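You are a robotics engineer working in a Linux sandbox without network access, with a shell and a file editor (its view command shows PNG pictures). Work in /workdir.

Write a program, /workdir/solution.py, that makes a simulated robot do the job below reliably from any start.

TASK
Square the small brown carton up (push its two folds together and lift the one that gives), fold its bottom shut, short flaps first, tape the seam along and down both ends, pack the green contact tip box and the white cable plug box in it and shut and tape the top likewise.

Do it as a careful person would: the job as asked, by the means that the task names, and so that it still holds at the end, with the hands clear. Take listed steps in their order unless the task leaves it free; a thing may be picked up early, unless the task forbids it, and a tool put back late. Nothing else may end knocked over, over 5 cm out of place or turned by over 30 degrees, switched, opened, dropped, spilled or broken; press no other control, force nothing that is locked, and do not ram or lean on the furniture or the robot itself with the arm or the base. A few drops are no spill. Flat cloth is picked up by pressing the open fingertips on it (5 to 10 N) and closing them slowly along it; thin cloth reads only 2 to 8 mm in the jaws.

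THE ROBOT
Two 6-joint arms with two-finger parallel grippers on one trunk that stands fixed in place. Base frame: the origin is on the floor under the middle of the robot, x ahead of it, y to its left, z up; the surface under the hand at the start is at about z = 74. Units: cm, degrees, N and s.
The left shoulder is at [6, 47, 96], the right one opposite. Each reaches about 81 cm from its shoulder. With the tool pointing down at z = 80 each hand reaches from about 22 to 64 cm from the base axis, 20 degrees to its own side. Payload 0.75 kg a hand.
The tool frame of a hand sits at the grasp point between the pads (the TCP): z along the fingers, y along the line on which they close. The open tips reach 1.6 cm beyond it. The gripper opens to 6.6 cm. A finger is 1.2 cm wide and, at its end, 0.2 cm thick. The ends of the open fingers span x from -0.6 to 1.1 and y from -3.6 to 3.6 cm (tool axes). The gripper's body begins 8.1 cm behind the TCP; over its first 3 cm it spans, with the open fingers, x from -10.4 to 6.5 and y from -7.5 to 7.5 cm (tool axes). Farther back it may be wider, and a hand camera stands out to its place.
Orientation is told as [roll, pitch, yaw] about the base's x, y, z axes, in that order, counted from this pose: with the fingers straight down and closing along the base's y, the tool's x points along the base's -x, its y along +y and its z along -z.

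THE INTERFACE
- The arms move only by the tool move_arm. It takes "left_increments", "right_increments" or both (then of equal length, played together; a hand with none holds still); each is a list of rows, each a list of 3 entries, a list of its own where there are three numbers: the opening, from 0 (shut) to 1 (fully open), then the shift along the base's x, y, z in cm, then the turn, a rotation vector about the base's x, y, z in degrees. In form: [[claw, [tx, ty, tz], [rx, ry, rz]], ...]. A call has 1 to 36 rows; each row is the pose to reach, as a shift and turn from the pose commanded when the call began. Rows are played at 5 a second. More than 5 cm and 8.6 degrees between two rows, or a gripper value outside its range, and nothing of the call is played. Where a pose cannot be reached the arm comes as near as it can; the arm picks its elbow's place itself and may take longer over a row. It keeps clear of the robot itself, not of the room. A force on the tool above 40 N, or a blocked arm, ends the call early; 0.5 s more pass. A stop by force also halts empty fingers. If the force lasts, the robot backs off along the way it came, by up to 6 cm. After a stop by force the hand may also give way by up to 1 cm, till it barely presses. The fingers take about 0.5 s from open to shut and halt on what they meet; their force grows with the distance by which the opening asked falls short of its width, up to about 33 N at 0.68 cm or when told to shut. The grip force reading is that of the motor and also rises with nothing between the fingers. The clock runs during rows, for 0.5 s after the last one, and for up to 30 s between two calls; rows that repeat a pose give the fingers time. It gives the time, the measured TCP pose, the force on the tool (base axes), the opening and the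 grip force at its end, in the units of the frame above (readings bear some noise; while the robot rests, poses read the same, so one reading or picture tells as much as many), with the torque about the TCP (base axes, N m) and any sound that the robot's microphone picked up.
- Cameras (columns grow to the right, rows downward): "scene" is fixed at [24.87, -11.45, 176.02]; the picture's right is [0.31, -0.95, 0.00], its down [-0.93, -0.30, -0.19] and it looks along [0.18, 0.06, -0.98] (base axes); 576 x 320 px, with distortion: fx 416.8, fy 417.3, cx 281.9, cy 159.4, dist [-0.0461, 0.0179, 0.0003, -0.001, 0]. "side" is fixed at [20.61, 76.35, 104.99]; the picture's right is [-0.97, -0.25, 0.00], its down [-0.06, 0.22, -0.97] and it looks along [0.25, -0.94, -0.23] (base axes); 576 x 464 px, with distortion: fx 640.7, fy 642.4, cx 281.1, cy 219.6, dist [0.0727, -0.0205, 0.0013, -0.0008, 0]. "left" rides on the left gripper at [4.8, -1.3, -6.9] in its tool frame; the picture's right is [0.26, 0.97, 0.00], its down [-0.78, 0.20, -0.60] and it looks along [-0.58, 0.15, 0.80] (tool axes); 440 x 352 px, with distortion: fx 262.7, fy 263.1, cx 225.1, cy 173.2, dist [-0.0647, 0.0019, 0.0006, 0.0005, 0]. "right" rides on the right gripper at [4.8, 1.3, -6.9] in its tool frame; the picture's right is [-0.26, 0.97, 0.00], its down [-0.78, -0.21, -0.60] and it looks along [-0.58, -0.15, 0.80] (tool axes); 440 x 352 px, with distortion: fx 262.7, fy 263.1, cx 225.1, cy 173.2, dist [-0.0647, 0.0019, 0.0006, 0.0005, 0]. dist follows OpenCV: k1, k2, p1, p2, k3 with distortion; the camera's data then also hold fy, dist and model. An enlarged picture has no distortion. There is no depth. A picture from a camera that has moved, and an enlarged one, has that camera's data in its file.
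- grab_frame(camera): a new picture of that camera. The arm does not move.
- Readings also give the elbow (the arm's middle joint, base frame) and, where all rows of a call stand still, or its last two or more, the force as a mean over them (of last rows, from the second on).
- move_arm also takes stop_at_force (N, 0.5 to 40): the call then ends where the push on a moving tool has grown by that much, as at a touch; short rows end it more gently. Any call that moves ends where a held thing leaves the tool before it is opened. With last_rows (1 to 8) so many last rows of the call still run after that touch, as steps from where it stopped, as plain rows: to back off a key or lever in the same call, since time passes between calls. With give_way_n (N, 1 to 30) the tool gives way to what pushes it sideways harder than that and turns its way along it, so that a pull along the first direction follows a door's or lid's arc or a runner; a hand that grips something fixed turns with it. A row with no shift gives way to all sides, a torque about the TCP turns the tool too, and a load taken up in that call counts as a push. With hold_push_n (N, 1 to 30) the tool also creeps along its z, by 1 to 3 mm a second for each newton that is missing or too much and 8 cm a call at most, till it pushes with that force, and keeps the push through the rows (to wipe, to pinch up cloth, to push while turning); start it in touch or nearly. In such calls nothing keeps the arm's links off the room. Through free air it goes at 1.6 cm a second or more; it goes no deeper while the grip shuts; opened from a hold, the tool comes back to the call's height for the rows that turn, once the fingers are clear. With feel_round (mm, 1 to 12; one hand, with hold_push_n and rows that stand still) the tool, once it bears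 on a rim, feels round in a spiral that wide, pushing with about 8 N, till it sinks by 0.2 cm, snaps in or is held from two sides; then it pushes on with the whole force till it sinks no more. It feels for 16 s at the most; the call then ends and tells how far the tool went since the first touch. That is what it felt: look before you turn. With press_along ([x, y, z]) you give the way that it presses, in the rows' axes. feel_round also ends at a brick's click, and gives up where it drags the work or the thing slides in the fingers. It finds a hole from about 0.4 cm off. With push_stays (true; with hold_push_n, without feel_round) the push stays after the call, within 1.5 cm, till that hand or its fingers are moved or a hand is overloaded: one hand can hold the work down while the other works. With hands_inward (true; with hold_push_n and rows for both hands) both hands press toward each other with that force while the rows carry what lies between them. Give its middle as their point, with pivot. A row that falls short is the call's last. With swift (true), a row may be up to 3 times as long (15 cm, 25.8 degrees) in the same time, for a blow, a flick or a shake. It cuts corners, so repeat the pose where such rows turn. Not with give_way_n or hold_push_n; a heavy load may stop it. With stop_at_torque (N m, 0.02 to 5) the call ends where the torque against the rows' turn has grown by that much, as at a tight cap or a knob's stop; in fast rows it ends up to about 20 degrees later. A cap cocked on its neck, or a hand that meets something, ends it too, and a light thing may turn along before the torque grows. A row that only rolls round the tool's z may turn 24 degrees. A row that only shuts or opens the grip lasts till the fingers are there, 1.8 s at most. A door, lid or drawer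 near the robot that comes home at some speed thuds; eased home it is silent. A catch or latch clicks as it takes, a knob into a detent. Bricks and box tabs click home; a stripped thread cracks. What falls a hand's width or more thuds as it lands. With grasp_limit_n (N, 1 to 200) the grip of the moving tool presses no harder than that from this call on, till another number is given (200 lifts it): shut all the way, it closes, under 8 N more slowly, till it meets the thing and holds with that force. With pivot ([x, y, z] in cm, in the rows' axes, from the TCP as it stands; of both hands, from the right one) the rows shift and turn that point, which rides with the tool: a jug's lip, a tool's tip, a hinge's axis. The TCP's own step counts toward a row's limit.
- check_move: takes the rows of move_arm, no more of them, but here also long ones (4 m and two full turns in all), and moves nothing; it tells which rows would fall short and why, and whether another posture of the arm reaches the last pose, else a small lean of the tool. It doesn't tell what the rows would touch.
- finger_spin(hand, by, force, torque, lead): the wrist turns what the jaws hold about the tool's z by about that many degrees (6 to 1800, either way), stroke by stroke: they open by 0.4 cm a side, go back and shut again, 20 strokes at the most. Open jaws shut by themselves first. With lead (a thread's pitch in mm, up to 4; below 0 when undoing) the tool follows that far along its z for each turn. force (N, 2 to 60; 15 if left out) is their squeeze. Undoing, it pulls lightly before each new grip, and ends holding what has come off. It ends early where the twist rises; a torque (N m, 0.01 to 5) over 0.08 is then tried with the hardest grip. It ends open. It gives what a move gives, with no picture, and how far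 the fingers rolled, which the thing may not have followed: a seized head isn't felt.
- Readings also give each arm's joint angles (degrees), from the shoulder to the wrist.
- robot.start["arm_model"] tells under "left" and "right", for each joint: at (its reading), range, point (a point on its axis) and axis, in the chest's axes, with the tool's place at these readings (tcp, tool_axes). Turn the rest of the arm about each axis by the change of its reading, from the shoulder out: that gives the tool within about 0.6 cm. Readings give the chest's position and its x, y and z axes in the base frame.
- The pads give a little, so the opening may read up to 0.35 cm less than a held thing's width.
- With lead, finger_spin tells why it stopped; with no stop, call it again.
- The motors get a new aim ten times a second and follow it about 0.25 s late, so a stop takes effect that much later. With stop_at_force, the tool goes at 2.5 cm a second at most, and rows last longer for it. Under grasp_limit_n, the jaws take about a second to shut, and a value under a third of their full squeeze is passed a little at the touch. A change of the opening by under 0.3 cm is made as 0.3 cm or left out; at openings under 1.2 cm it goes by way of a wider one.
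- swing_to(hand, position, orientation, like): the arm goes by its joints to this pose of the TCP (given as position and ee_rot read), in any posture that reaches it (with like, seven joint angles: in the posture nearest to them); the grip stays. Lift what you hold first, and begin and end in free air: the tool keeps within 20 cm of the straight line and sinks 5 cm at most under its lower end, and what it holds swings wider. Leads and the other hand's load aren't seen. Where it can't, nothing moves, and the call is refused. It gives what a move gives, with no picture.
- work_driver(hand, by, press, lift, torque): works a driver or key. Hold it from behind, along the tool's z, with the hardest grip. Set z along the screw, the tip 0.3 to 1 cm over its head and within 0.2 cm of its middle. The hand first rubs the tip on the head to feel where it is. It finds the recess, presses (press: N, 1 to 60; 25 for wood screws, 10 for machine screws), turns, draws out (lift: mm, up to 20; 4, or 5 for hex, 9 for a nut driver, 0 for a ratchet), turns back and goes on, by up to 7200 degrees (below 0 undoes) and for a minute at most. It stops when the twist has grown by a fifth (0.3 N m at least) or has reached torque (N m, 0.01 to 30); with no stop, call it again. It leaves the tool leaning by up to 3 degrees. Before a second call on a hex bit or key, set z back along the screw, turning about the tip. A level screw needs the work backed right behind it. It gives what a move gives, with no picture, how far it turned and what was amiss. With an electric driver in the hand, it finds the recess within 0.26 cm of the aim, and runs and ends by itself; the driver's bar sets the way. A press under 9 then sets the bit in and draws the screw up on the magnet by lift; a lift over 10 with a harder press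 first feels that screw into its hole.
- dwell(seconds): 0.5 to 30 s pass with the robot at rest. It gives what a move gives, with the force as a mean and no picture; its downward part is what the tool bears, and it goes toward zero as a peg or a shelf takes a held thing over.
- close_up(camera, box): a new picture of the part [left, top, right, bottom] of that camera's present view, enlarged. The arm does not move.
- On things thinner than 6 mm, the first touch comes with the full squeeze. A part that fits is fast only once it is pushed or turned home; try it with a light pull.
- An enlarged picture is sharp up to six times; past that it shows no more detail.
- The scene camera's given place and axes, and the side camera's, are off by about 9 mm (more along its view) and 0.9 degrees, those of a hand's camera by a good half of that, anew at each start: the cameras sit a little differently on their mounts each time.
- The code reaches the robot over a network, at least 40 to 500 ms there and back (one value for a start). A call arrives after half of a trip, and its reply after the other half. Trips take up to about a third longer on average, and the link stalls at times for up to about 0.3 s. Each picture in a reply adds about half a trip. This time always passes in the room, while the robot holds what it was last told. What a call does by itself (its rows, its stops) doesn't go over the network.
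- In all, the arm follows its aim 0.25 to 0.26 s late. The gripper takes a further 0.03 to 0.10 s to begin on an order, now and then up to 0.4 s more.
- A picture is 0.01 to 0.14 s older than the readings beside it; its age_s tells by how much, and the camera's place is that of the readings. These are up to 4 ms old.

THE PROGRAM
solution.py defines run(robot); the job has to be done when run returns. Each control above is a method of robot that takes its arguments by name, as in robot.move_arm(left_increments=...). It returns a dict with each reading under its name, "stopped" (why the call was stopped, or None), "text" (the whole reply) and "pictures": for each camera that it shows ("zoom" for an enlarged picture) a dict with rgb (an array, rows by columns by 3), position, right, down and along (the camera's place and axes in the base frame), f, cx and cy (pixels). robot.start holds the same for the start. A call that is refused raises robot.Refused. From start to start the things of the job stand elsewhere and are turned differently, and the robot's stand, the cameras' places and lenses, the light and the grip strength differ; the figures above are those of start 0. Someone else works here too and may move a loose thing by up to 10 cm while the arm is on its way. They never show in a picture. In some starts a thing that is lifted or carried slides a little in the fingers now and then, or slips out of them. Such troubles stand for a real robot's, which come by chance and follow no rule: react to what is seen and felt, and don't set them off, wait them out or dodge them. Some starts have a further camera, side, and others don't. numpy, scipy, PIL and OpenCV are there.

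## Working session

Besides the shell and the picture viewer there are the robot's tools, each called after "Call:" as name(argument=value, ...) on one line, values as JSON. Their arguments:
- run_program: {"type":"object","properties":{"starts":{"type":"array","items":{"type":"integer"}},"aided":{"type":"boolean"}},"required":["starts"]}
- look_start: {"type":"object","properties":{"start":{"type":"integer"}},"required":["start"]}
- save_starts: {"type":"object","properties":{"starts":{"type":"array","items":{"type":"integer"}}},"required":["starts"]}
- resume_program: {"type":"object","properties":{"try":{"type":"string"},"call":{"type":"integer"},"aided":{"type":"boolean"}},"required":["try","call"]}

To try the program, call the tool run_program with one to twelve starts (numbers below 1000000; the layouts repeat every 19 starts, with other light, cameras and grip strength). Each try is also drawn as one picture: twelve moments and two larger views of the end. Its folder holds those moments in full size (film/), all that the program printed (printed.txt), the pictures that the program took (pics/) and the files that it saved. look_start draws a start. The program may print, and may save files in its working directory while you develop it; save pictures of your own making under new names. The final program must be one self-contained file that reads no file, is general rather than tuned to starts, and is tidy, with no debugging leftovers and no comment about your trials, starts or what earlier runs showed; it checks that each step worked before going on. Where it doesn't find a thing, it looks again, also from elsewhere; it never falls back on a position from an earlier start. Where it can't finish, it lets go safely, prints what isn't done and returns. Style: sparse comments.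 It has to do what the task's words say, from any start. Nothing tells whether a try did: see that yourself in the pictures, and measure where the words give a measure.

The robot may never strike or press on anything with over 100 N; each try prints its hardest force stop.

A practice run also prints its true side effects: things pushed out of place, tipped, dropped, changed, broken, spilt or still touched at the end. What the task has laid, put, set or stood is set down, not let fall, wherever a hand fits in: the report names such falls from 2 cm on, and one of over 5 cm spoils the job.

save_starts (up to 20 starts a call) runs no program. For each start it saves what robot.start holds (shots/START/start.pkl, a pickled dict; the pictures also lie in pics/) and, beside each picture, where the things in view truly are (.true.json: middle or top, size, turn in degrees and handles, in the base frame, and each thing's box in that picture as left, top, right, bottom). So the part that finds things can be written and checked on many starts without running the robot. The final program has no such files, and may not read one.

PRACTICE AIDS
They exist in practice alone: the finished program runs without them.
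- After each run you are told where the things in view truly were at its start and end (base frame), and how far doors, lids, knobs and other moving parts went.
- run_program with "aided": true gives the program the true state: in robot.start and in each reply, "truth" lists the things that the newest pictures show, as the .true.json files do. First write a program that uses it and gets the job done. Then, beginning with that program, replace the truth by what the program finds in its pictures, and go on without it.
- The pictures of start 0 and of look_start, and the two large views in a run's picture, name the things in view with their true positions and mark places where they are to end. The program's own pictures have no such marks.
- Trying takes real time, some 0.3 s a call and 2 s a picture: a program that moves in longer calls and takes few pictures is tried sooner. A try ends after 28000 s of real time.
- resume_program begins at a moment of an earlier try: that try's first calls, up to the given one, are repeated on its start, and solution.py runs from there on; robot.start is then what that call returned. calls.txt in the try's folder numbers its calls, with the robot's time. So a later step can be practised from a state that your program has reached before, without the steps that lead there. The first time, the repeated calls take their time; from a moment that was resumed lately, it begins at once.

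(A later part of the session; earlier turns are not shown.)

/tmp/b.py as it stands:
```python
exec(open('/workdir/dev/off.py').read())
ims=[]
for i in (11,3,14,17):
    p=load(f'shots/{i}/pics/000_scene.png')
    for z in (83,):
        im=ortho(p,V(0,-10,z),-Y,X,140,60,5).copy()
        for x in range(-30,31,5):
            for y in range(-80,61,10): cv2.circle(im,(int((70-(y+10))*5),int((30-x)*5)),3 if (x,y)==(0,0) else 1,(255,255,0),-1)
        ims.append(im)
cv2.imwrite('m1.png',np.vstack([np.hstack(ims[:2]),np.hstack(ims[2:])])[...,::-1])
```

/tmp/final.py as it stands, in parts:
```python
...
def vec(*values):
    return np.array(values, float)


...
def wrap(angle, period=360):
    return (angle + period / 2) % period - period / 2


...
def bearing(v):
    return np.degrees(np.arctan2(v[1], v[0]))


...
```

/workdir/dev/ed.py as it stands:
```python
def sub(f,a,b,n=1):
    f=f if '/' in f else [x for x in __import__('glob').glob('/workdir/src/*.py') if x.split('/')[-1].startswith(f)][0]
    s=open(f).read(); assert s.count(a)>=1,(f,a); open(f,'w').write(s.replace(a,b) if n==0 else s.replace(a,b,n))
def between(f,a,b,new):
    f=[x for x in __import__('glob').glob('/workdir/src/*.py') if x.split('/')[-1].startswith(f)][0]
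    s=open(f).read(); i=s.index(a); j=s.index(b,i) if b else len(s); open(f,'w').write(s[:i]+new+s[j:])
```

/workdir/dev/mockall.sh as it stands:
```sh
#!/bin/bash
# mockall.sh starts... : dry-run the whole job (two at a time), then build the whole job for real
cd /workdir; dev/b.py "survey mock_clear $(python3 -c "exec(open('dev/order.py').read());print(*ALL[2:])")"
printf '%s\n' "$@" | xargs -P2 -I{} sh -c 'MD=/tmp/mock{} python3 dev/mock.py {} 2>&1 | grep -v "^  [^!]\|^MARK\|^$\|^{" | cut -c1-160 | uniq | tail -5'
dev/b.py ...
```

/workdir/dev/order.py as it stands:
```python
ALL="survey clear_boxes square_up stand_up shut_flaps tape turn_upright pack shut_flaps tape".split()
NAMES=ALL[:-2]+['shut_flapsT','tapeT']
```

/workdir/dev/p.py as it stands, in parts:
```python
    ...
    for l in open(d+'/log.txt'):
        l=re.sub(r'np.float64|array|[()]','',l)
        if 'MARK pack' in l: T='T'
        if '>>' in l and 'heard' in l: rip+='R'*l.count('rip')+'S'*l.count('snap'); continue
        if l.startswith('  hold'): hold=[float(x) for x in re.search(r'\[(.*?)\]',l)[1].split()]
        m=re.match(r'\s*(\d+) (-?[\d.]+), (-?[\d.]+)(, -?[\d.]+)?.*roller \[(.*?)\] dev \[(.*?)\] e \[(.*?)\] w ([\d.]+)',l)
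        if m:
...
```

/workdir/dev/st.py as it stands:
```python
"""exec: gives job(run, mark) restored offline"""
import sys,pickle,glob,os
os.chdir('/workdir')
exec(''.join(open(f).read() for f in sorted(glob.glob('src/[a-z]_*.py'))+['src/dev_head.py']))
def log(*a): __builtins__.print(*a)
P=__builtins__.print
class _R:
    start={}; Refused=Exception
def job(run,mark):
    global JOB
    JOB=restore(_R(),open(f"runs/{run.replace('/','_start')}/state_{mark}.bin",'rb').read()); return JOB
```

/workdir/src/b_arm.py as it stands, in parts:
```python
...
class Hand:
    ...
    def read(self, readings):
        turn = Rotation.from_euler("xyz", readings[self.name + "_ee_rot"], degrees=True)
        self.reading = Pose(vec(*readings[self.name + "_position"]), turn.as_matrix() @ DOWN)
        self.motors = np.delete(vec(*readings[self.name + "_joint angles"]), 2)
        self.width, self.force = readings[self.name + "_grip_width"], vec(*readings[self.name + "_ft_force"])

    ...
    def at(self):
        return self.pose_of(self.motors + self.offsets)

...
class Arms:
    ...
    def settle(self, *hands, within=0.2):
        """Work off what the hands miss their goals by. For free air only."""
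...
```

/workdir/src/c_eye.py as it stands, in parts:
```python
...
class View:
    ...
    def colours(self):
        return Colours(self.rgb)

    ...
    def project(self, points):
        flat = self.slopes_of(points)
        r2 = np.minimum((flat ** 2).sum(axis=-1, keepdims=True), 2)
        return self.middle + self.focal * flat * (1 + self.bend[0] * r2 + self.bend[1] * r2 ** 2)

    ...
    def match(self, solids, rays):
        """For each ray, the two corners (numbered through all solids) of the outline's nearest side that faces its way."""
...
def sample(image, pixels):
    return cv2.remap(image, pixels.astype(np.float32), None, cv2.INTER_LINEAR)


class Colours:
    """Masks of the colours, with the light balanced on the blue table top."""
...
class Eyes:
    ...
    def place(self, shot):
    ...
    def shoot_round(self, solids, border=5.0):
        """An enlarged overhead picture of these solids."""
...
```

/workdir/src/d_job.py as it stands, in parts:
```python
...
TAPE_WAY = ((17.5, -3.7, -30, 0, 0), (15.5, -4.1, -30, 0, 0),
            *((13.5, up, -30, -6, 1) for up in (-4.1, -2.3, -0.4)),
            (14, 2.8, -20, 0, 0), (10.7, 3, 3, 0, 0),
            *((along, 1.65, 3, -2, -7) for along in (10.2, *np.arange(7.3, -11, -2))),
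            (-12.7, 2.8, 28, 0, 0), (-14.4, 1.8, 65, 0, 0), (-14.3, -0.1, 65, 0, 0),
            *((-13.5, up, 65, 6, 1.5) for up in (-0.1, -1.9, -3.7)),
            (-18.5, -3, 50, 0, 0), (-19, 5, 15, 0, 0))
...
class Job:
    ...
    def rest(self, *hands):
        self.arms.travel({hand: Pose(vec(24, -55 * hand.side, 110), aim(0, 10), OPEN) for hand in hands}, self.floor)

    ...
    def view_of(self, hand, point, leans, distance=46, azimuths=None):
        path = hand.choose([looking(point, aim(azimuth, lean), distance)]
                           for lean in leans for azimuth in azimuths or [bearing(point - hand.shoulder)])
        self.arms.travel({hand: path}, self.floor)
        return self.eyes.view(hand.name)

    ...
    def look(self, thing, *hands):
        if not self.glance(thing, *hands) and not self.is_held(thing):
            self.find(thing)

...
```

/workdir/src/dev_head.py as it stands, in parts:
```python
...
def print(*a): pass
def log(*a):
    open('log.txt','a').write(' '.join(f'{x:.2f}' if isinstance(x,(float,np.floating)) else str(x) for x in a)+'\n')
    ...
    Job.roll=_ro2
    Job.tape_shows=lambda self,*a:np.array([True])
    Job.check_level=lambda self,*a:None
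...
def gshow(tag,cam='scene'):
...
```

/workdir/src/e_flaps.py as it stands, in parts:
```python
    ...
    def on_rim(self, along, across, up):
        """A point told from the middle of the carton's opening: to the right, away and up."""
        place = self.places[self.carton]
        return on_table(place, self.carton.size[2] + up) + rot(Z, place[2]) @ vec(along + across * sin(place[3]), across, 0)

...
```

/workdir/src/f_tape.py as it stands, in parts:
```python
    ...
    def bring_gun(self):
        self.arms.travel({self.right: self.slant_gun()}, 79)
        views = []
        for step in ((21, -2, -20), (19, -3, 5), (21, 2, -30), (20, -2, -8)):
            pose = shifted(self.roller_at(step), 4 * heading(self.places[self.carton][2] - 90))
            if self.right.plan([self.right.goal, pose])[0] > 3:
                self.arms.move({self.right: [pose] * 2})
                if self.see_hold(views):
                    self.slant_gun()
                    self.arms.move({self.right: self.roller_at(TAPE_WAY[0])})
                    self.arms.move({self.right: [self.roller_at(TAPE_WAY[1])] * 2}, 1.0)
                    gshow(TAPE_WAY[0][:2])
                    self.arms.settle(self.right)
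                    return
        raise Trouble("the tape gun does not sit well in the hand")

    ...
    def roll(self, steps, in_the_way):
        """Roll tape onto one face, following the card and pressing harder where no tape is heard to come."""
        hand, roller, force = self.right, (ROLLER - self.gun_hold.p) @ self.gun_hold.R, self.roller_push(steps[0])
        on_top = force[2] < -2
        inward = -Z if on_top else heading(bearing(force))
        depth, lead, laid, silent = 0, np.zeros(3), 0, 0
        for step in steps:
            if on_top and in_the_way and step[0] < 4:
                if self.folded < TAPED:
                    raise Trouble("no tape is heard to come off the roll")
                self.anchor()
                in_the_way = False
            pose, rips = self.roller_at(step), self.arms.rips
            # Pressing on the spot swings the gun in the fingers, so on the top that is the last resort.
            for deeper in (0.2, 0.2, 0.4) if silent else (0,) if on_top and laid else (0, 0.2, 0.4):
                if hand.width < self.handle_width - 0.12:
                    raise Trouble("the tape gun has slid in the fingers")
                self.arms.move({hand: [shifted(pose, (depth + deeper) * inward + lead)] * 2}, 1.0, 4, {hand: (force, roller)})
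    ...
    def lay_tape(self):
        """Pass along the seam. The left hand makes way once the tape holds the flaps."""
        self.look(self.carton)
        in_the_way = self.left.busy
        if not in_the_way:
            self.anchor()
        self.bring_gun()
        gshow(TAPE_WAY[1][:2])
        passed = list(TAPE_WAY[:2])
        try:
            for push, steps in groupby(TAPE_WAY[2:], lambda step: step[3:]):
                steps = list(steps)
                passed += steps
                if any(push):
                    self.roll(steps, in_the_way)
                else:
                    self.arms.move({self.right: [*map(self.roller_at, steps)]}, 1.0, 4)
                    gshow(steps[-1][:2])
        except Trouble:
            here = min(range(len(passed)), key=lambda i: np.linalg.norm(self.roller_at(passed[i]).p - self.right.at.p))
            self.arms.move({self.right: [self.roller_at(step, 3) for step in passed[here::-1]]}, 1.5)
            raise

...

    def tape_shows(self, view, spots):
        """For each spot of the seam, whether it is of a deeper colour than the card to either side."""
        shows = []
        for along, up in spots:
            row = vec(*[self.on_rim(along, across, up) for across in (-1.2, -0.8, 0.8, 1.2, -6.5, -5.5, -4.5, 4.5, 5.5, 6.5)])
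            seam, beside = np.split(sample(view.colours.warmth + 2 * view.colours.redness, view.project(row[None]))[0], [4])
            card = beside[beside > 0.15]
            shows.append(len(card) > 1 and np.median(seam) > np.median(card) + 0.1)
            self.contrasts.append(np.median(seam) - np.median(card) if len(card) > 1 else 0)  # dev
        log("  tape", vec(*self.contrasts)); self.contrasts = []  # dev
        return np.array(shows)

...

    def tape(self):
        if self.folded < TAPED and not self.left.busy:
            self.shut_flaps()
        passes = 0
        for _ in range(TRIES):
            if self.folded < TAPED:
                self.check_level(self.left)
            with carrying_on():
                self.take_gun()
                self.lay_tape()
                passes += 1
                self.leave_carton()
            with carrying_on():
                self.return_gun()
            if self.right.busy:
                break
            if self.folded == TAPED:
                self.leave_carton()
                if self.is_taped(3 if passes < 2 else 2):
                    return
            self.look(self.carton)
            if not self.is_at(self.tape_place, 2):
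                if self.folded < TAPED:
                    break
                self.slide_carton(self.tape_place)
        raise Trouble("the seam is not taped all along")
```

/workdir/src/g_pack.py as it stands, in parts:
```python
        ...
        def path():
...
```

View /workdir/m1.png

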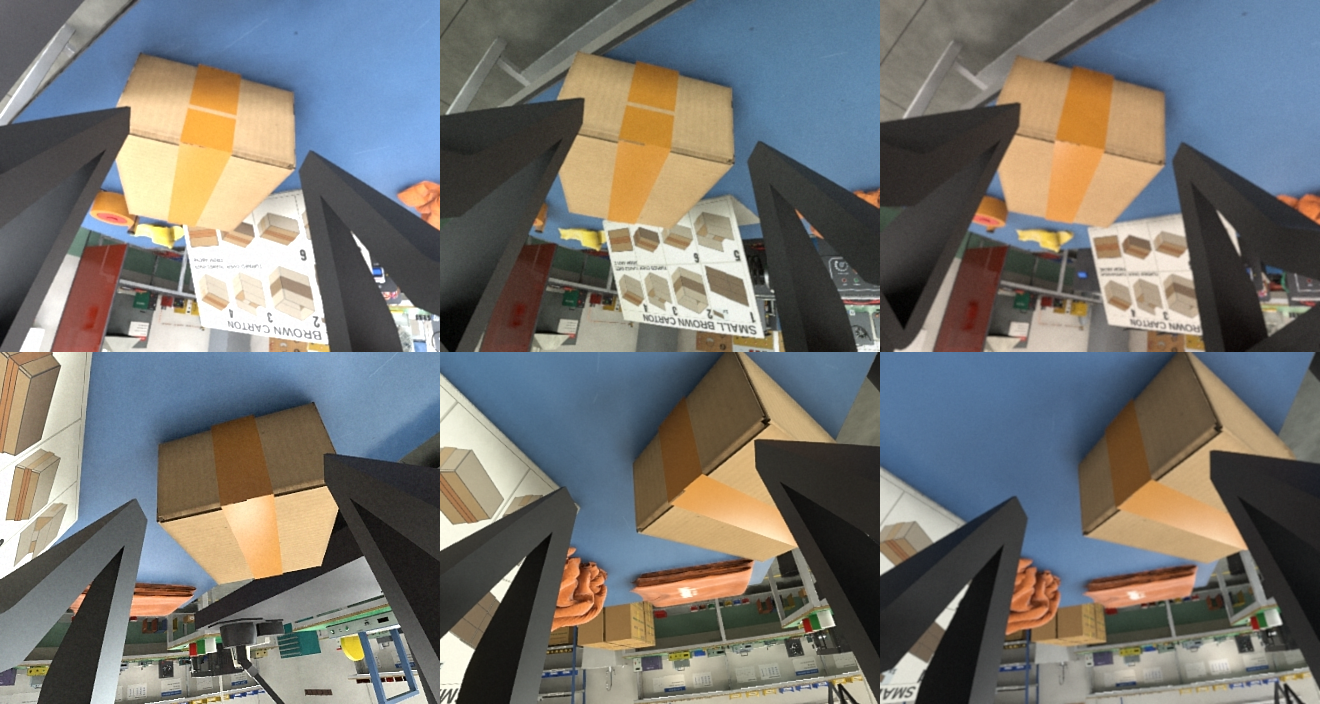

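```bash
cd /workdir && cat > dev/lw.py <<'E'
#!/usr/bin/env python3
"lw.py RUN [first]: roller on the last wall: target:across,z(ez) and rips"
import sys,re,glob
first=len(sys.argv)>2
for f in sorted(glob.glob(f'/workdir/runs/{sys.argv[1]}_*/log.txt')):
    s=f.split('start')[1].split('/')[0]; top='B'; out=None; snd=''
    for l in open(f):
        if 'MARK pack' in l: top='T'
        if l.startswith('  >>'): snd+='R'*l.count('rip')+'S'*l.count('snap'); continue
        m=re.match(r'\s+(\d+) \((.*?)\) roller \[(.*?)\] dev \[(.*?)\] e \[(.*?)\]',l.replace('np.float64',''))
        if not m: continue
        t=[float(x) for x in re.findall(r'-?[\d.]+',m[2])[:3]]; r,d,e=([float(x) for x in m[i].split()] for i in (3,4,5))
        if t[0]==(17.5 if first else -14.3): out=f'{s} {top} d{d[1]:.0f}'; snd=''
        if out and t[0] in ((15.5,13.5) if first else (-14.3,-13.5)): out+=f' |{t[1]}:{r[1]:+.1f},{r[2]:+.1f}({e[2]:+.1f}){snd}'
        if out and t[0] in ((10.7,) if first else (-19,17.5)): print(out+f' tw{d[2]:.0f}',snd); out=None
        snd=''
E
chmod +x dev/lw.py; dev/lw.py 105
```

```text
58 B d10 |-0.1:+0.1,+0.1(+0.5) |-0.1:+0.2,-0.8(-0.4)R |-1.9:+0.2,-1.5(+0.4)R |-3.7:+0.0,-3.6(+0.4)R tw-2 S
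58 T d1 |-0.1:+0.5,+0.5(+0.7) |-0.1:+0.7,+1.1(+0.8)R |-1.9:+0.7,+1.1(+2.5) |-1.9:+0.7,+1.2(+2.6) |-1.9:+0.3,+1.2(+2.8) |-3.7:+0.4,+1.1(+3.4) |-3.7:-0.1,+1.1(+3.1) |-3.7:-0.1,+1.0(+2.8) tw-1 
58 T d10 |-0.1:+0.6,+0.7(+0.8) |-0.1:+0.2,-0.4(+0.2)R |-1.9:+0.3,-1.2(+1.1) |-1.9:+0.1,-2.8(+0.3)R |-3.7:+0.1,-3.7(+1.1)R tw-4 S
59 B d10 |-0.1:+0.5,-0.3(+0.2) |-0.1:+0.3,-1.0(-0.2)R |-1.9:+0.3,-2.1(+0.3)R |-3.7:+0.6,-4.1(+0.5)R tw-2 S
59 T d13 |-0.1:+0.4,+0.5(+0.7) |-0.1:+0.3,-0.3(-0.1)R |-1.9:+0.3,-1.2(+0.8) |-1.9:+0.3,-2.1(+0.7)R |-3.7:+0.6,-4.1(+0.6)R tw-2 S
60 B d3 |-0.1:+0.6,+1.1(+1.0) |-0.1:+0.7,+1.8(+1.2) |-0.1:+0.7,+1.7(+1.5)R tw0 S
60 B d6 |-0.1:+0.3,+1.0(+1.1) |-0.1:+0.4,+1.1(+0.8) |-0.1:+0.5,+1.8(+1.3) tw0 S
60 B d2 |-0.1:+0.3,+0.4(+0.6) |-0.1:+0.2,-0.6(-0.1)R |-1.9:+0.3,-1.8(+0.8)R |-3.7:+0.2,-3.6(+1.1)R tw-4 S
60 T d1 |-0.1:+0.4,+1.1(+1.1) |-0.1:+0.4,+1.0(+0.8) |-0.1:+0.3,+1.1(+1.3) |-0.1:+0.5,+1.0(+1.7) |-1.9:+0.3,+1.1(+3.0) |-1.9:-0.3,+1.0(+2.9) |-1.9:-0.3,+1.1(+2.8) |-3.7:-0.1,+0.9(+3.7) |-3.7:-0.4,+1.0(+3.7) |-3.7:-0.5,+0.9(+3.4) tw1 S
62 B d10 |-0.1:-0.2,+0.3(+0.9) |-0.1:-0.4,-1.8(-0.2)R |-1.9:-0.2,-3.1(+0.3) |-1.9:-0.2,-3.7(-0.1)R |-3.7:-0.1,-5.1(+0.4) |-3.7:-0.2,-5.5(+0.2) |-3.7:-0.1,-5.7(-0.1) tw-6 S
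62 T d9 |-0.1:-0.3,+0.3(+0.4) |-0.1:-0.4,-1.3(-0.5)R |-1.9:-0.1,-2.3(+0.6) |-1.9:-0.1,-3.7(-0.2)R |-3.7:-0.1,-4.5(+0.6) |-3.7:-0.5,-5.4(+0.1)RS tw-6 S
63 B d12 |-0.1:+0.1,+0.4(+0.7) |-0.1:+0.3,-0.8(-0.3)R |-1.9:+0.3,-2.4(-0.2)R |-3.7:+0.3,-3.5(+0.7)R tw-3 S
63 T d11 |-0.1:-0.3,+0.4(+0.5) |-0.1:-0.5,-1.0(-0.4)R |-1.9:-0.2,-1.7(+0.7)R |-3.7:-0.1,-3.8(+0.7)R tw-2 S
65 B d11 |-0.1:+0.6,+0.7(+1.4) |-0.1:+0.6,-0.8(+0.1)R |-1.9:+0.7,-2.5(+0.4) |-1.9:+0.6,-3.2(+0.2) |-1.9:+0.8,-3.5(+0.2)R |-3.7:+0.8,-4.4(+1.1) |-3.7:+0.8,-5.2(+0.8) |-3.7:+0.6,-5.8(+0.6) tw-8 S
65 T d12 |-0.1:+0.3,+0.2(+0.5) |-0.1:+0.1,-1.2(-0.5)R |-1.9:+0.3,-2.7(-0.3) |-1.9:+0.5,-3.3(-0.4)R |-3.7:+0.5,-4.2(+0.6)R tw-6 S
66 B d14 |-0.1:-0.2,+0.3(+0.8) |-0.1:-0.2,-1.5(-0.2)R |-1.9:+0.1,-3.0(+0.3) |-1.9:+0.1,-3.9(-0.2)R |-3.7:+0.1,-4.8(+0.3) |-3.7:+0.1,-5.4(-0.1) |-3.7:+0.2,-5.5(-0.2) tw-3 S
66 T d12 |-0.1:-0.2,-0.0(+0.4) |-0.1:-0.5,-1.0(-0.6)R |-1.9:-0.2,-2.3(+0.1)R |-3.7:-0.1,-4.2(+0.2)R tw-3 S
67 B d9 |-0.1:-0.1,-0.2(+0.4) |-0.1:-0.2,-1.1(-0.3)R |-1.9:+0.0,-2.6(-0.1) |-1.9:-0.0,-3.0(-0.2) |-1.9:+0.2,-3.4(-0.1) |-3.7:-0.0,-5.1(+0.5)R tw-5 S
67 T d12 |-0.1:+0.0,+0.4(+0.6) |-0.1:-0.1,-0.9(-0.0)R |-1.9:+0.2,-2.2(+0.7)R |-3.7:+0.4,-4.4(+0.7)R tw-3 S
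68 B d10 |-0.1:+0.5,-0.1(+0.2) |-0.1:+0.7,-2.1(-0.6)R |-1.9:+0.7,-3.3(-0.3) |-1.9:+0.6,-3.5(-0.4)R |-3.7:+0.6,-4.6(+0.3)R tw-6 S
68 T d8 |-0.1:+0.4,+0.8(+0.5) |-0.1:+0.5,+0.4(+0.3)R |-1.9:-0.3,-1.6(+0.6) |-1.9:-0.8,-2.3(+0.4) |-1.9:-1.3,-3.8(-0.2) |-3.7:-1.3,-4.7(+0.5) |-3.7:-1.3,-4.9(+0.6) |-3.7:-1.4,-5.5(+0.3) tw-7 S
71 B d-0 |-0.1:-0.1,-0.2(+0.2) |-0.1:+0.0,-0.8(-0.2)R |-1.9:+0.1,-1.6(+0.6)R |-3.7:+0.2,-3.8(+0.6)R tw-1 S
71 T d2 |-0.1:+1.2,-0.1(+0.3) |-0.1:+0.8,-1.1(-0.4)R |-1.9:+1.2,-1.4(+0.7) |-1.9:+1.1,-2.3(+0.6)R |-3.7:+1.0,-3.9(+0.6) |-3.7:+1.0,-4.8(-0.0)RRS tw-3 S
72 B d12 |-0.1:+0.3,-0.3(+0.3) |-0.1:+0.1,-1.5(-0.5)R |-1.9:+0.4,-2.2(+0.5)R |-3.7:+0.7,-4.2(+0.5) |-3.7:+0.8,-4.9(+0.3)R tw-4 S
72 T d10 |-0.1:+0.1,+0.2(+0.7) |-0.1:+0.1,-1.2(+0.1)R |-1.9:+0.3,-2.6(+0.9)R |-3.7:+0.6,-4.9(+0.8)RRS tw-4 S
75 B d4 |-0.1:+0.1,-0.1(+0.3) |-0.1:+0.1,-1.1(-0.3)R |-1.9:+0.4,-1.7(+0.6) |-1.9:+0.4,-2.3(+0.4)R |-3.7:+0.1,-3.6(+0.7) |-3.7:+0.1,-3.9(+0.5)R tw-2 S
75 T d8 |-0.1:+0.2,+0.4(+0.3) |-0.1:-0.0,-0.4(-0.4)R |-1.9:+0.1,-1.2(+0.6) |-1.9:+0.2,-1.8(+0.5)R |-3.7:+0.1,-3.7(+0.5)R tw-2 S
```

```bash
cd /workdir && cat > /tmp/t.py <<'E'
exec(open('/workdir/dev/st.py').read())
import glob,os
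for s,x0,x1,y0,y1 in ((68,216,208,75,140),(60,214,205,70,140),(58,212,205,75,140)):
    f=sorted(glob.glob(f'/workdir/runs/105_start{s}/pics/*_left.png'),key=lambda f:int(os.path.basename(f).split('_')[0]))[-1]
    c=Colours(cv2.imread(f)[...,::-1].copy()); m=c.warmth+2*c.redness
    t=np.linspace(0,1,33); P(s,sample(m,np.stack([x0+(x1-x0)*t,y0+(y1-y0)*t],-1)[None])[0].round(2), m[100,160].round(2))
E
python3 /tmp/t.py
```

```text
68 [0.84 0.85 0.86 0.88 0.88 0.88 0.88 0.89 0.89 0.9  0.89 0.9  0.91 0.91 0.89 0.89 0.81 0.55 0.44 0.67 0.83 0.86 0.85 0.85 0.85 0.84 0.85 0.84 0.84 0.84 0.84 0.85 0.84] 0.38
60 [0.95 0.95 0.93 0.93 0.92 0.91 0.91 0.92 0.91 0.93 0.92 0.91 0.93 0.93 0.93 0.93 0.74 0.48 0.62 0.88 0.94 0.94 0.94 0.94 0.95 0.93 0.93 0.93 0.94 0.94 0.94 0.95 0.94] 0.39
58 [0.92 0.92 0.92 0.91 0.91 0.91 0.93 0.92 0.92 0.91 0.9  0.92 0.93 0.93 0.93 0.92 0.93 0.93 0.93 0.94 0.94 0.95 0.94 0.94 0.94 0.93 0.93 0.93 0.95 0.95 0.94 0.93 0.93] 0.42
```

```bash
cd /workdir && grep -h "^  tape \[" runs/10[015]_*/log.txt | python3 -c "
import sys,re
import numpy as np
v=[np.array([float(x) for x in re.findall(r'-?[\d.]+',l)]) for l in sys.stdin]
v=[x for x in v if len(x)<=3 and x.min()>0.1]
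r=sorted((round(x.min()/np.median(x),2),x.min()) for x in v); print(len(v),r[:8], min(x.min() for x in v))"
python3 - <<'E'
exec(open('/workdir/dev/ed.py').read())
between('f_','    def tape_shows(self, view, spots):','    def tape(self):','''    def tape_contrast(self, view, spots):
        """For each spot of the seam, how much deeper its colour is than that of the card to either side."""
        rows = vec(*[[self.on_rim(along, across, up) for across in (-1.2, -0.8, 0.8, 1.2, -6.5, -5.5, -4.5, 4.5, 5.5, 6.5)]
                     for along, up in spots])
        depths = sample(view.colours.warmth + 2 * view.colours.redness, view.project(rows))
        cards = [row[row > 0.15] for row in depths[:, 4:]]
        contrast = vec(*[np.median(seam) - np.median(card) if len(card) > 1 else 0 for seam, card in zip(depths[:, :4], cards)])
        log("  tape", contrast if len(contrast) == 11 else (contrast.min().round(2), np.median(contrast).round(2), contrast.argmin()))
        return contrast

    def is_taped(self, tail):
        """Look at each end with a hand's camera, and at the top with all three, as the tape may glare in one."""
        self.look(self.carton)
        top = [(along, 0) for along in range(-10, 11, 2)]
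        taped = self.tape_contrast(self.eyes.place(self.eyes.shoot_round(self.carton.at(self.places[self.carton]))), top) > 0.1
        for hand in (self.left, self.right):
            middle = self.on_rim(12.35 * hand.side, 0, -3)
            inward = self.places[self.carton][2] + 90 + 90 * hand.side
            aside = np.sign(wrap(bearing(middle - hand.shoulder) - inward))
            view = self.view_of(hand, middle, (25, 15, 35), 26, [inward + aside * angle for angle in (0, 20, 40)])
            self.rest(hand)
            end = self.tape_contrast(view, [(12.35 * hand.side, -down) for down in np.arange(0.9, tail, 0.15)])
            if end.min() < max(0.1, np.median(end) / 2):
                return False
            taped |= self.tape_contrast(view, top) > 0.1
        return taped.all()

''')
sub('f_','self.is_taped(3 if passes < 2 else 2)','self.is_taped(4.9 if passes < 2 else 3.1)')
sub('f_','''                    gshow(TAPE_WAY[0][:2])
                    self.arms.settle(self.right)
''','''                    gshow(TAPE_WAY[0][:2])
''')
sub('f_','''        depth, lead, laid, silent = 0, np.zeros(3), 0, 0
''','''        depth, lead, laid, silent = 0, np.zeros(3), 0, 0
        if not on_top:
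            self.arms.settle(hand)
            gshow(((15.5, -14.3)[steps[0][0] < 0], 9))
''')
sub('f_','''        gshow(TAPE_WAY[1][:2])
''','')
sub('d_','''(-14.3, -0.1, 65, 0, 0),
            *((-13.5, up, 65, 6, 1.5) for up in (-0.1, -1.9, -3.7)),''','''(-14.3, -0.3, 65, 0, 0),
            *((-13.5, up, 65, 6, 1.5) for up in (-0.3, -1.9, -3.5)),''')
sub('/workdir/src/dev_head.py','Job.tape_shows=lambda self,*a:np.array([True])','Job.tape_contrast=lambda self,*a:np.array([1.])')
E
dev/lw.py 105 first
```

```text
132 [(np.float64(0.78), np.float64(0.43)), (np.float64(0.89), np.float64(0.34)), (np.float64(0.9), np.float64(0.37)), (np.float64(0.91), np.float64(0.41)), (np.float64(0.91), np.float64(0.41)), (np.float64(0.92), np.float64(0.33)), (np.float64(0.92), np.float64(0.34)), (np.float64(0.92), np.float64(0.35))] 0.33
58 B d11 |-4.1:-0.0,-4.2(+0.1) |-4.1:+0.0,-4.4(+0.0)R |-2.3:-0.2,-2.4(+0.2)R |-0.4:-0.1,-0.2(+0.7)R tw0 
58 T d2 |-4.1:+0.3,-3.7(+0.1) |-4.1:+0.3,-3.9(+0.4)R |-2.3:+0.2,-2.5(+0.3)R |-0.4:+0.2,-0.8(+0.3)R tw1 
58 T d11 |-4.1:+0.2,-3.8(+0.3) |-4.1:+0.2,-3.9(+0.4) |-4.1:-0.1,-4.2(+0.4) |-4.1:-0.2,-4.2(+0.4) |-2.3:-0.2,-2.7(+0.5)R |-0.4:-0.1,-0.7(+0.5)R tw1 
59 B d10 |-4.1:-0.2,-4.7(+0.3) |-4.1:-0.4,-4.9(+0.2) |-4.1:-0.2,-5.4(+0.2) |-4.1:-0.3,-5.5(+0.1) |-2.3:-0.6,-3.9(+0.0)R |-0.4:-0.5,-1.9(-0.1)R tw1 
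59 T d13 |-4.1:-0.1,-4.1(+0.1) |-4.1:+0.0,-4.2(+0.3)R |-2.3:-0.1,-2.6(+0.3) |-2.3:-0.0,-2.8(+0.2)R |-0.4:-0.1,-0.9(+0.3)R tw2 
60 B d4 |-4.1:+0.0,-4.3(-0.0) |-4.1:+0.2,-4.2(+0.5)R |-2.3:+0.1,-2.9(+0.5)R |-0.4:+0.3,-1.2(+0.6)R tw2 
60 B d9 |-4.1:+0.2,-4.1(+0.1) |-4.1:+0.1,-4.0(+0.3)R |-2.3:+0.1,-2.2(+0.4)R |-0.4:+0.3,-0.4(+0.5)R tw1 
60 B d5 |-4.1:+0.1,-4.1(+0.2) |-4.1:+0.5,-4.4(+0.0)R |-2.3:+0.3,-2.7(+0.2)R |-0.4:+0.4,-1.1(-0.1)R tw1 
60 T d2 |-4.1:+0.4,-4.0(+0.1) |-4.1:+0.5,-4.0(+0.3)R |-2.3:+0.2,-2.6(+0.3)R |-0.4:+0.5,-0.8(+0.4)R tw2 
60 T d7 |-4.1:+0.2,-3.6(+0.0) |-4.1:+0.1,-3.7(+0.2)R |-2.3:+0.3,-2.1(+0.2)R |-0.4:+0.4,-0.3(+0.3)R tw1 
62 B d12 |-4.1:+0.5,-4.5(+0.1) |-4.1:+0.4,-4.8(+0.3)R |-2.3:+0.1,-3.7(+0.2) |-2.3:+0.2,-4.0(+0.2) |-2.3:+0.2,-4.1(+0.2) |-0.4:+0.2,-1.9(+0.4)R tw1 
62 T d12 |-4.1:+0.1,-4.4(-0.1) |-4.1:-0.1,-4.8(-0.1)R |-2.3:-0.2,-3.2(-0.0) |-2.3:-0.0,-3.6(+0.1)R |-0.4:-0.2,-1.9(+0.0) |-0.4:-0.1,-1.9(+0.1)R tw1 
63 B d13 |-4.1:-0.1,-3.8(-0.1) |-4.1:-0.2,-4.0(+0.2)R |-2.3:-0.4,-2.6(+0.1)R |-0.4:-0.1,-0.7(+0.1)R tw1 
63 T d13 |-4.1:-0.1,-3.9(+0.1) |-4.1:-0.1,-4.3(+0.1)R |-2.3:-0.3,-2.6(+0.2)R |-0.4:-0.2,-1.1(+0.1)R tw2 
65 B d11 |-4.1:-0.3,-4.1(+0.0) |-4.1:-0.1,-4.2(+0.4)R |-2.3:-0.4,-3.2(+0.4) |-2.3:-0.2,-3.6(+0.2)R |-0.4:-0.3,-1.8(+0.3)R tw1 
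65 T d12 |-4.1:-0.2,-4.2(-0.1) |-4.1:-0.0,-4.5(+0.0)R |-2.3:-0.5,-3.2(+0.0)R |-0.4:-0.1,-1.5(+0.2)R tw1 
66 B d15 |-4.1:-0.2,-4.0(+0.6) |-4.1:-0.2,-4.9(+0.3) |-4.1:-0.3,-5.6(+0.2) |-4.1:-0.2,-5.9(+0.3) |-2.3:-0.4,-4.1(+0.3)R |-0.4:-0.3,-1.7(+0.8)R tw2 
66 T d13 |-4.1:-0.2,-3.7(-0.1) |-4.1:-0.5,-4.0(+0.2)R |-2.3:-0.4,-2.6(+0.2)R |-0.4:-0.4,-0.8(+0.4)R tw1 
67 B d12 |-4.1:+0.0,-4.0(+0.1) |-4.1:+0.1,-4.4(-0.2)R |-2.3:-0.0,-2.5(-0.2) |-2.3:+0.1,-2.7(-0.0)R |-0.4:-0.2,-0.8(+0.1)R tw1 
67 T d13 |-4.1:+0.3,-4.2(+0.0) |-4.1:+0.2,-4.5(+0.2)R |-2.3:-0.0,-3.0(+0.2) |-2.3:+0.2,-3.2(+0.1)R |-0.4:+0.3,-1.0(+0.4) |-0.4:+0.1,-1.2(+0.5)R tw2 
68 B d13 |-4.1:+0.1,-5.1(-0.3) |-4.1:+0.0,-5.1(-0.1) |-4.1:+0.0,-5.6(-0.2) |-4.1:-0.0,-6.1(-0.2) |-2.3:-0.1,-4.3(-0.1)R |-0.4:+0.0,-2.2(-0.1)R tw1 
68 T d11 |-4.1:-0.0,-4.5(+0.3) |-4.1:-0.2,-5.0(-0.3) |-4.1:-0.1,-5.1(-0.2)R |-2.3:-0.1,-3.4(-0.0) |-2.3:+0.0,-3.7(-0.1)RS |-0.4:-0.0,-1.9(-0.1) |-0.4:-0.1,-2.0(-0.1) |-0.4:-0.0,-2.1(-0.1)R tw0 
71 B d-0 |-4.1:-0.0,-4.4(-0.2) |-4.1:+0.1,-4.4(+0.3)R |-2.3:-0.0,-2.7(+0.3)R |-0.4:-0.0,-0.9(+0.4)R tw2 
71 T d-0 |-4.1:-0.1,-4.5(-0.2) |-4.1:-0.1,-4.5(-0.1)R |-2.3:-0.1,-2.7(-0.1)R |-0.4:+0.1,-0.8(+0.0)R tw2 
72 B d12 |-4.1:+0.4,-4.4(+0.0) |-4.1:+0.0,-4.6(+0.2)R |-2.3:-0.1,-3.5(+0.2)R |-0.4:-0.2,-1.8(+0.3) |-0.4:-0.1,-1.9(+0.4) |-0.4:-0.1,-1.9(+0.3) tw1 
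72 T d10 |-4.1:+0.2,-4.0(+0.1) |-4.1:-0.1,-4.5(+0.2)R |-2.3:+0.2,-2.9(+0.2)R |-0.4:+0.1,-1.5(+0.2)R tw1 
75 B d6 |-4.1:+0.4,-4.5(+0.0) |-4.1:+0.5,-4.8(+0.1)R |-2.3:+0.2,-3.2(+0.3)R |-0.4:+0.4,-1.7(+0.0) |-0.4:+0.3,-1.8(-0.1) |-0.4:+0.4,-1.8(-0.1) tw1 
75 T d11 |-4.1:+0.1,-4.4(-0.1) |-4.1:+0.1,-4.6(+0.0)R |-2.3:+0.0,-2.8(+0.1)R |-0.4:+0.0,-1.4(-0.0)R tw1 
```

```bash
cd /workdir && grep -c "left the tool" runs/105_*/log.txt runs/101_*/log.txt runs/100_*/log.txt | awk -F'[/:]' '{printf "%s:%s ",$2,$4}'; echo; grep -h "^  >>" runs/105_*/log.txt | sed 's/>> [0-9]* //' | cut -c1-90 | sort | uniq -c | sort -rn | head; grep -h "slipped" runs/10[01]_*/log.txt | cut -c1-120 | sort | uniq -c; dev/mockall.sh 0 1 3 2>&1 | tail -5
```

```text
105_start58:1 105_start59:2 105_start60:2 105_start62:1 105_start63:1 105_start65:1 105_start66:2 105_start67:2 105_start68:2 105_start71:2 105_start72:2 105_start75:2 101_start38:2 101_start39:1 101_start41:2 101_start42:2 101_start45:1 101_start47:3 101_start49:1 101_start50:1 101_start51:1 101_start52:3 101_start54:0 101_start55:0 100_start21:2 100_start22:6 100_start23:2 100_start24:1 100_start25:2 100_start27:4 100_start29:2 100_start31:2 100_start32:3 100_start34:5 100_start35:2 100_start37:3 
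    446   heard: rip
     28   heard: snap
     12   stopped in row 3 (right hand): the held thing left the tool; the commanded pose is now t
      6   stopped in row 4 (right hand): the held thing left the tool; the commanded pose is now t
      3   left hand out of reach, approached as far as the arm can: row 1 (row 1: the arm can't ta
      2   stopped in row 1 (right hand): the held thing left the tool; the commanded pose is now t
      2   heard: snap, rip
      2   heard: rip, snap, rip
      1   stopped in row 8 (right hand): the arm was blocked; the commanded pose is now the measur
      1   stopped in row 6 (right hand): the arm was blocked; the commanded pose is now the measur
      1   RETRY a thing slipped out of the fingers attempt>clear_boxes>pick_box>move>play
      2   RETRY a thing slipped out of the fingers attempt>pack>pack_box>pick_box>move>play
      9   RETRY a thing slipped out of the fingers return_gun>put_gun_back>_travel2>travel>move>play
      1   RETRY a thing slipped out of the fingers tape>lay_tape>bring_gun>_travel2>travel>move>play
== 0 rows 4452
== 1 rows 4398
== 3 rows 4355
```

```bash
cd /workdir && grep -B3 "slipped" runs/10[01]_*/log.txt | grep -v "^--" | grep "slipped\|>> " | cut -c1-210 | sed 's/; the commanded pose is now the measured one//; s/runs.//; s/.log.txt//'; grep -h "out of reach" runs/105_*/log.txt | cut -c1-250; grep -l "out of reach" runs/105_*/log.txt
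```

```text
100_start22-  >> 55 stopped in row 4 (left hand): the held thing left the tool
100_start22:  RETRY a thing slipped out of the fingers attempt>clear_boxes>pick_box>move>play
100_start22-  >> 388 right hand out of reach, approached as far as the arm can: row 10 (row 10: the arm is stretched; short by 1.2 cm and 1.0 degrees)
100_start22-  >> 392 stopped in row 15 (right hand): the held thing left the tool
100_start22:  RETRY a thing slipped out of the fingers return_gun>put_gun_back>_travel2>travel>move>play
100_start22-  >> 934 heard: snap, thud | stopped in row 25 (right hand): the held thing left the tool
100_start22:  RETRY a thing slipped out of the fingers return_gun>put_gun_back>_travel2>travel>move>play
100_start23-  >> 398 heard: snap
100_start23-  >> 402 heard: thud | stopped in row 36 (right hand): the held thing left the tool
100_start23:  RETRY a thing slipped out of the fingers return_gun>put_gun_back>_travel2>travel>move>play
100_start27-  >> 414 heard: snap
100_start27-  >> 423 stopped in row 7 (right hand): the held thing left the tool
100_start27:  RETRY a thing slipped out of the fingers return_gun>put_gun_back>_travel2>travel>move>play
100_start27-  >> 438 stopped in row 7 (right hand): the held thing left the tool
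100_start27:  RETRY a thing slipped out of the fingers return_gun>put_gun_back>_travel2>travel>move>play
100_start27-  >> 531 stopped in row 4 (left hand): the held thing left the tool
100_start27:  RETRY a thing slipped out of the fingers attempt>pack>pack_box>pick_box>move>play
100_start27-  >> 571 stopped in row 5 (left hand): the held thing left the tool
100_start27:  RETRY a thing slipped out of the fingers attempt>pack>pack_box>pick_box>move>play
100_start31-  >> 713 stopped in row 11 (right hand): the held thing left the tool
100_start31:  RETRY a thing slipped out of the fingers return_gun>put_gun_back>_travel2>travel>move>play
100_start32-  >> 849 heard: snap
100_start32-  >> 858 stopped in row 16 (right hand): the held thing left the tool
100_start32:  RETRY a thing slipped out of the fingers return_gun>put_gun_back>_travel2>travel>move>play
100_start34-  >> 465 stopped in row 5 (right hand): the held thing left the tool
100_start34:  RETRY a thing slipped out of the fingers tape>lay_tape>bring_gun>_travel2>travel>move>play
100_start34-  >> 877 heard: snap
100_start34-  >> 885 stopped in row 31 (right hand): the held thing left the tool
100_start34:  RETRY a thing slipped out of the fingers return_gun>put_gun_back>_travel2>travel>move>play
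100_start37-  >> 365 heard: snap
100_start37-  >> 373 stopped in row 22 (right hand): the held thing left the tool
100_start37:  RETRY a thing slipped out of the fingers return_gun>put_gun_back>_travel2>travel>move>play
  >> 236 left hand out of reach, approached as far as the arm can: row 1 (row 1: the arm can't take that pose from this posture; short by 0.0 cm and 3.0 degrees)
  >> 542 left hand out of reach, approached as far as the arm can: row 1 (row 1: the arm can't take that pose from this posture; short by 0.0 cm and 4.0 degrees)
  >> 282 left hand out of reach, approached as far as the arm can: row 1 (row 1: the arm can't take that pose from this posture; short by 0.0 cm and 4.0 degrees)
runs/105_start66/log.txt
runs/105_start71/log.txt
```

```bash
cd /workdir && python3 -c "
import random
random.seed(5)
print([19*random.randrange(10,50000)+l for l in (1,3,0,4,7,9,13,14,16,17,11,12)])"; python3 dev/b.py ...
```

```text
[775809, 318253, 923837, 446618, 859928, 921490, 812092, 660188, 36306, 579992, 310300, 808291]
```

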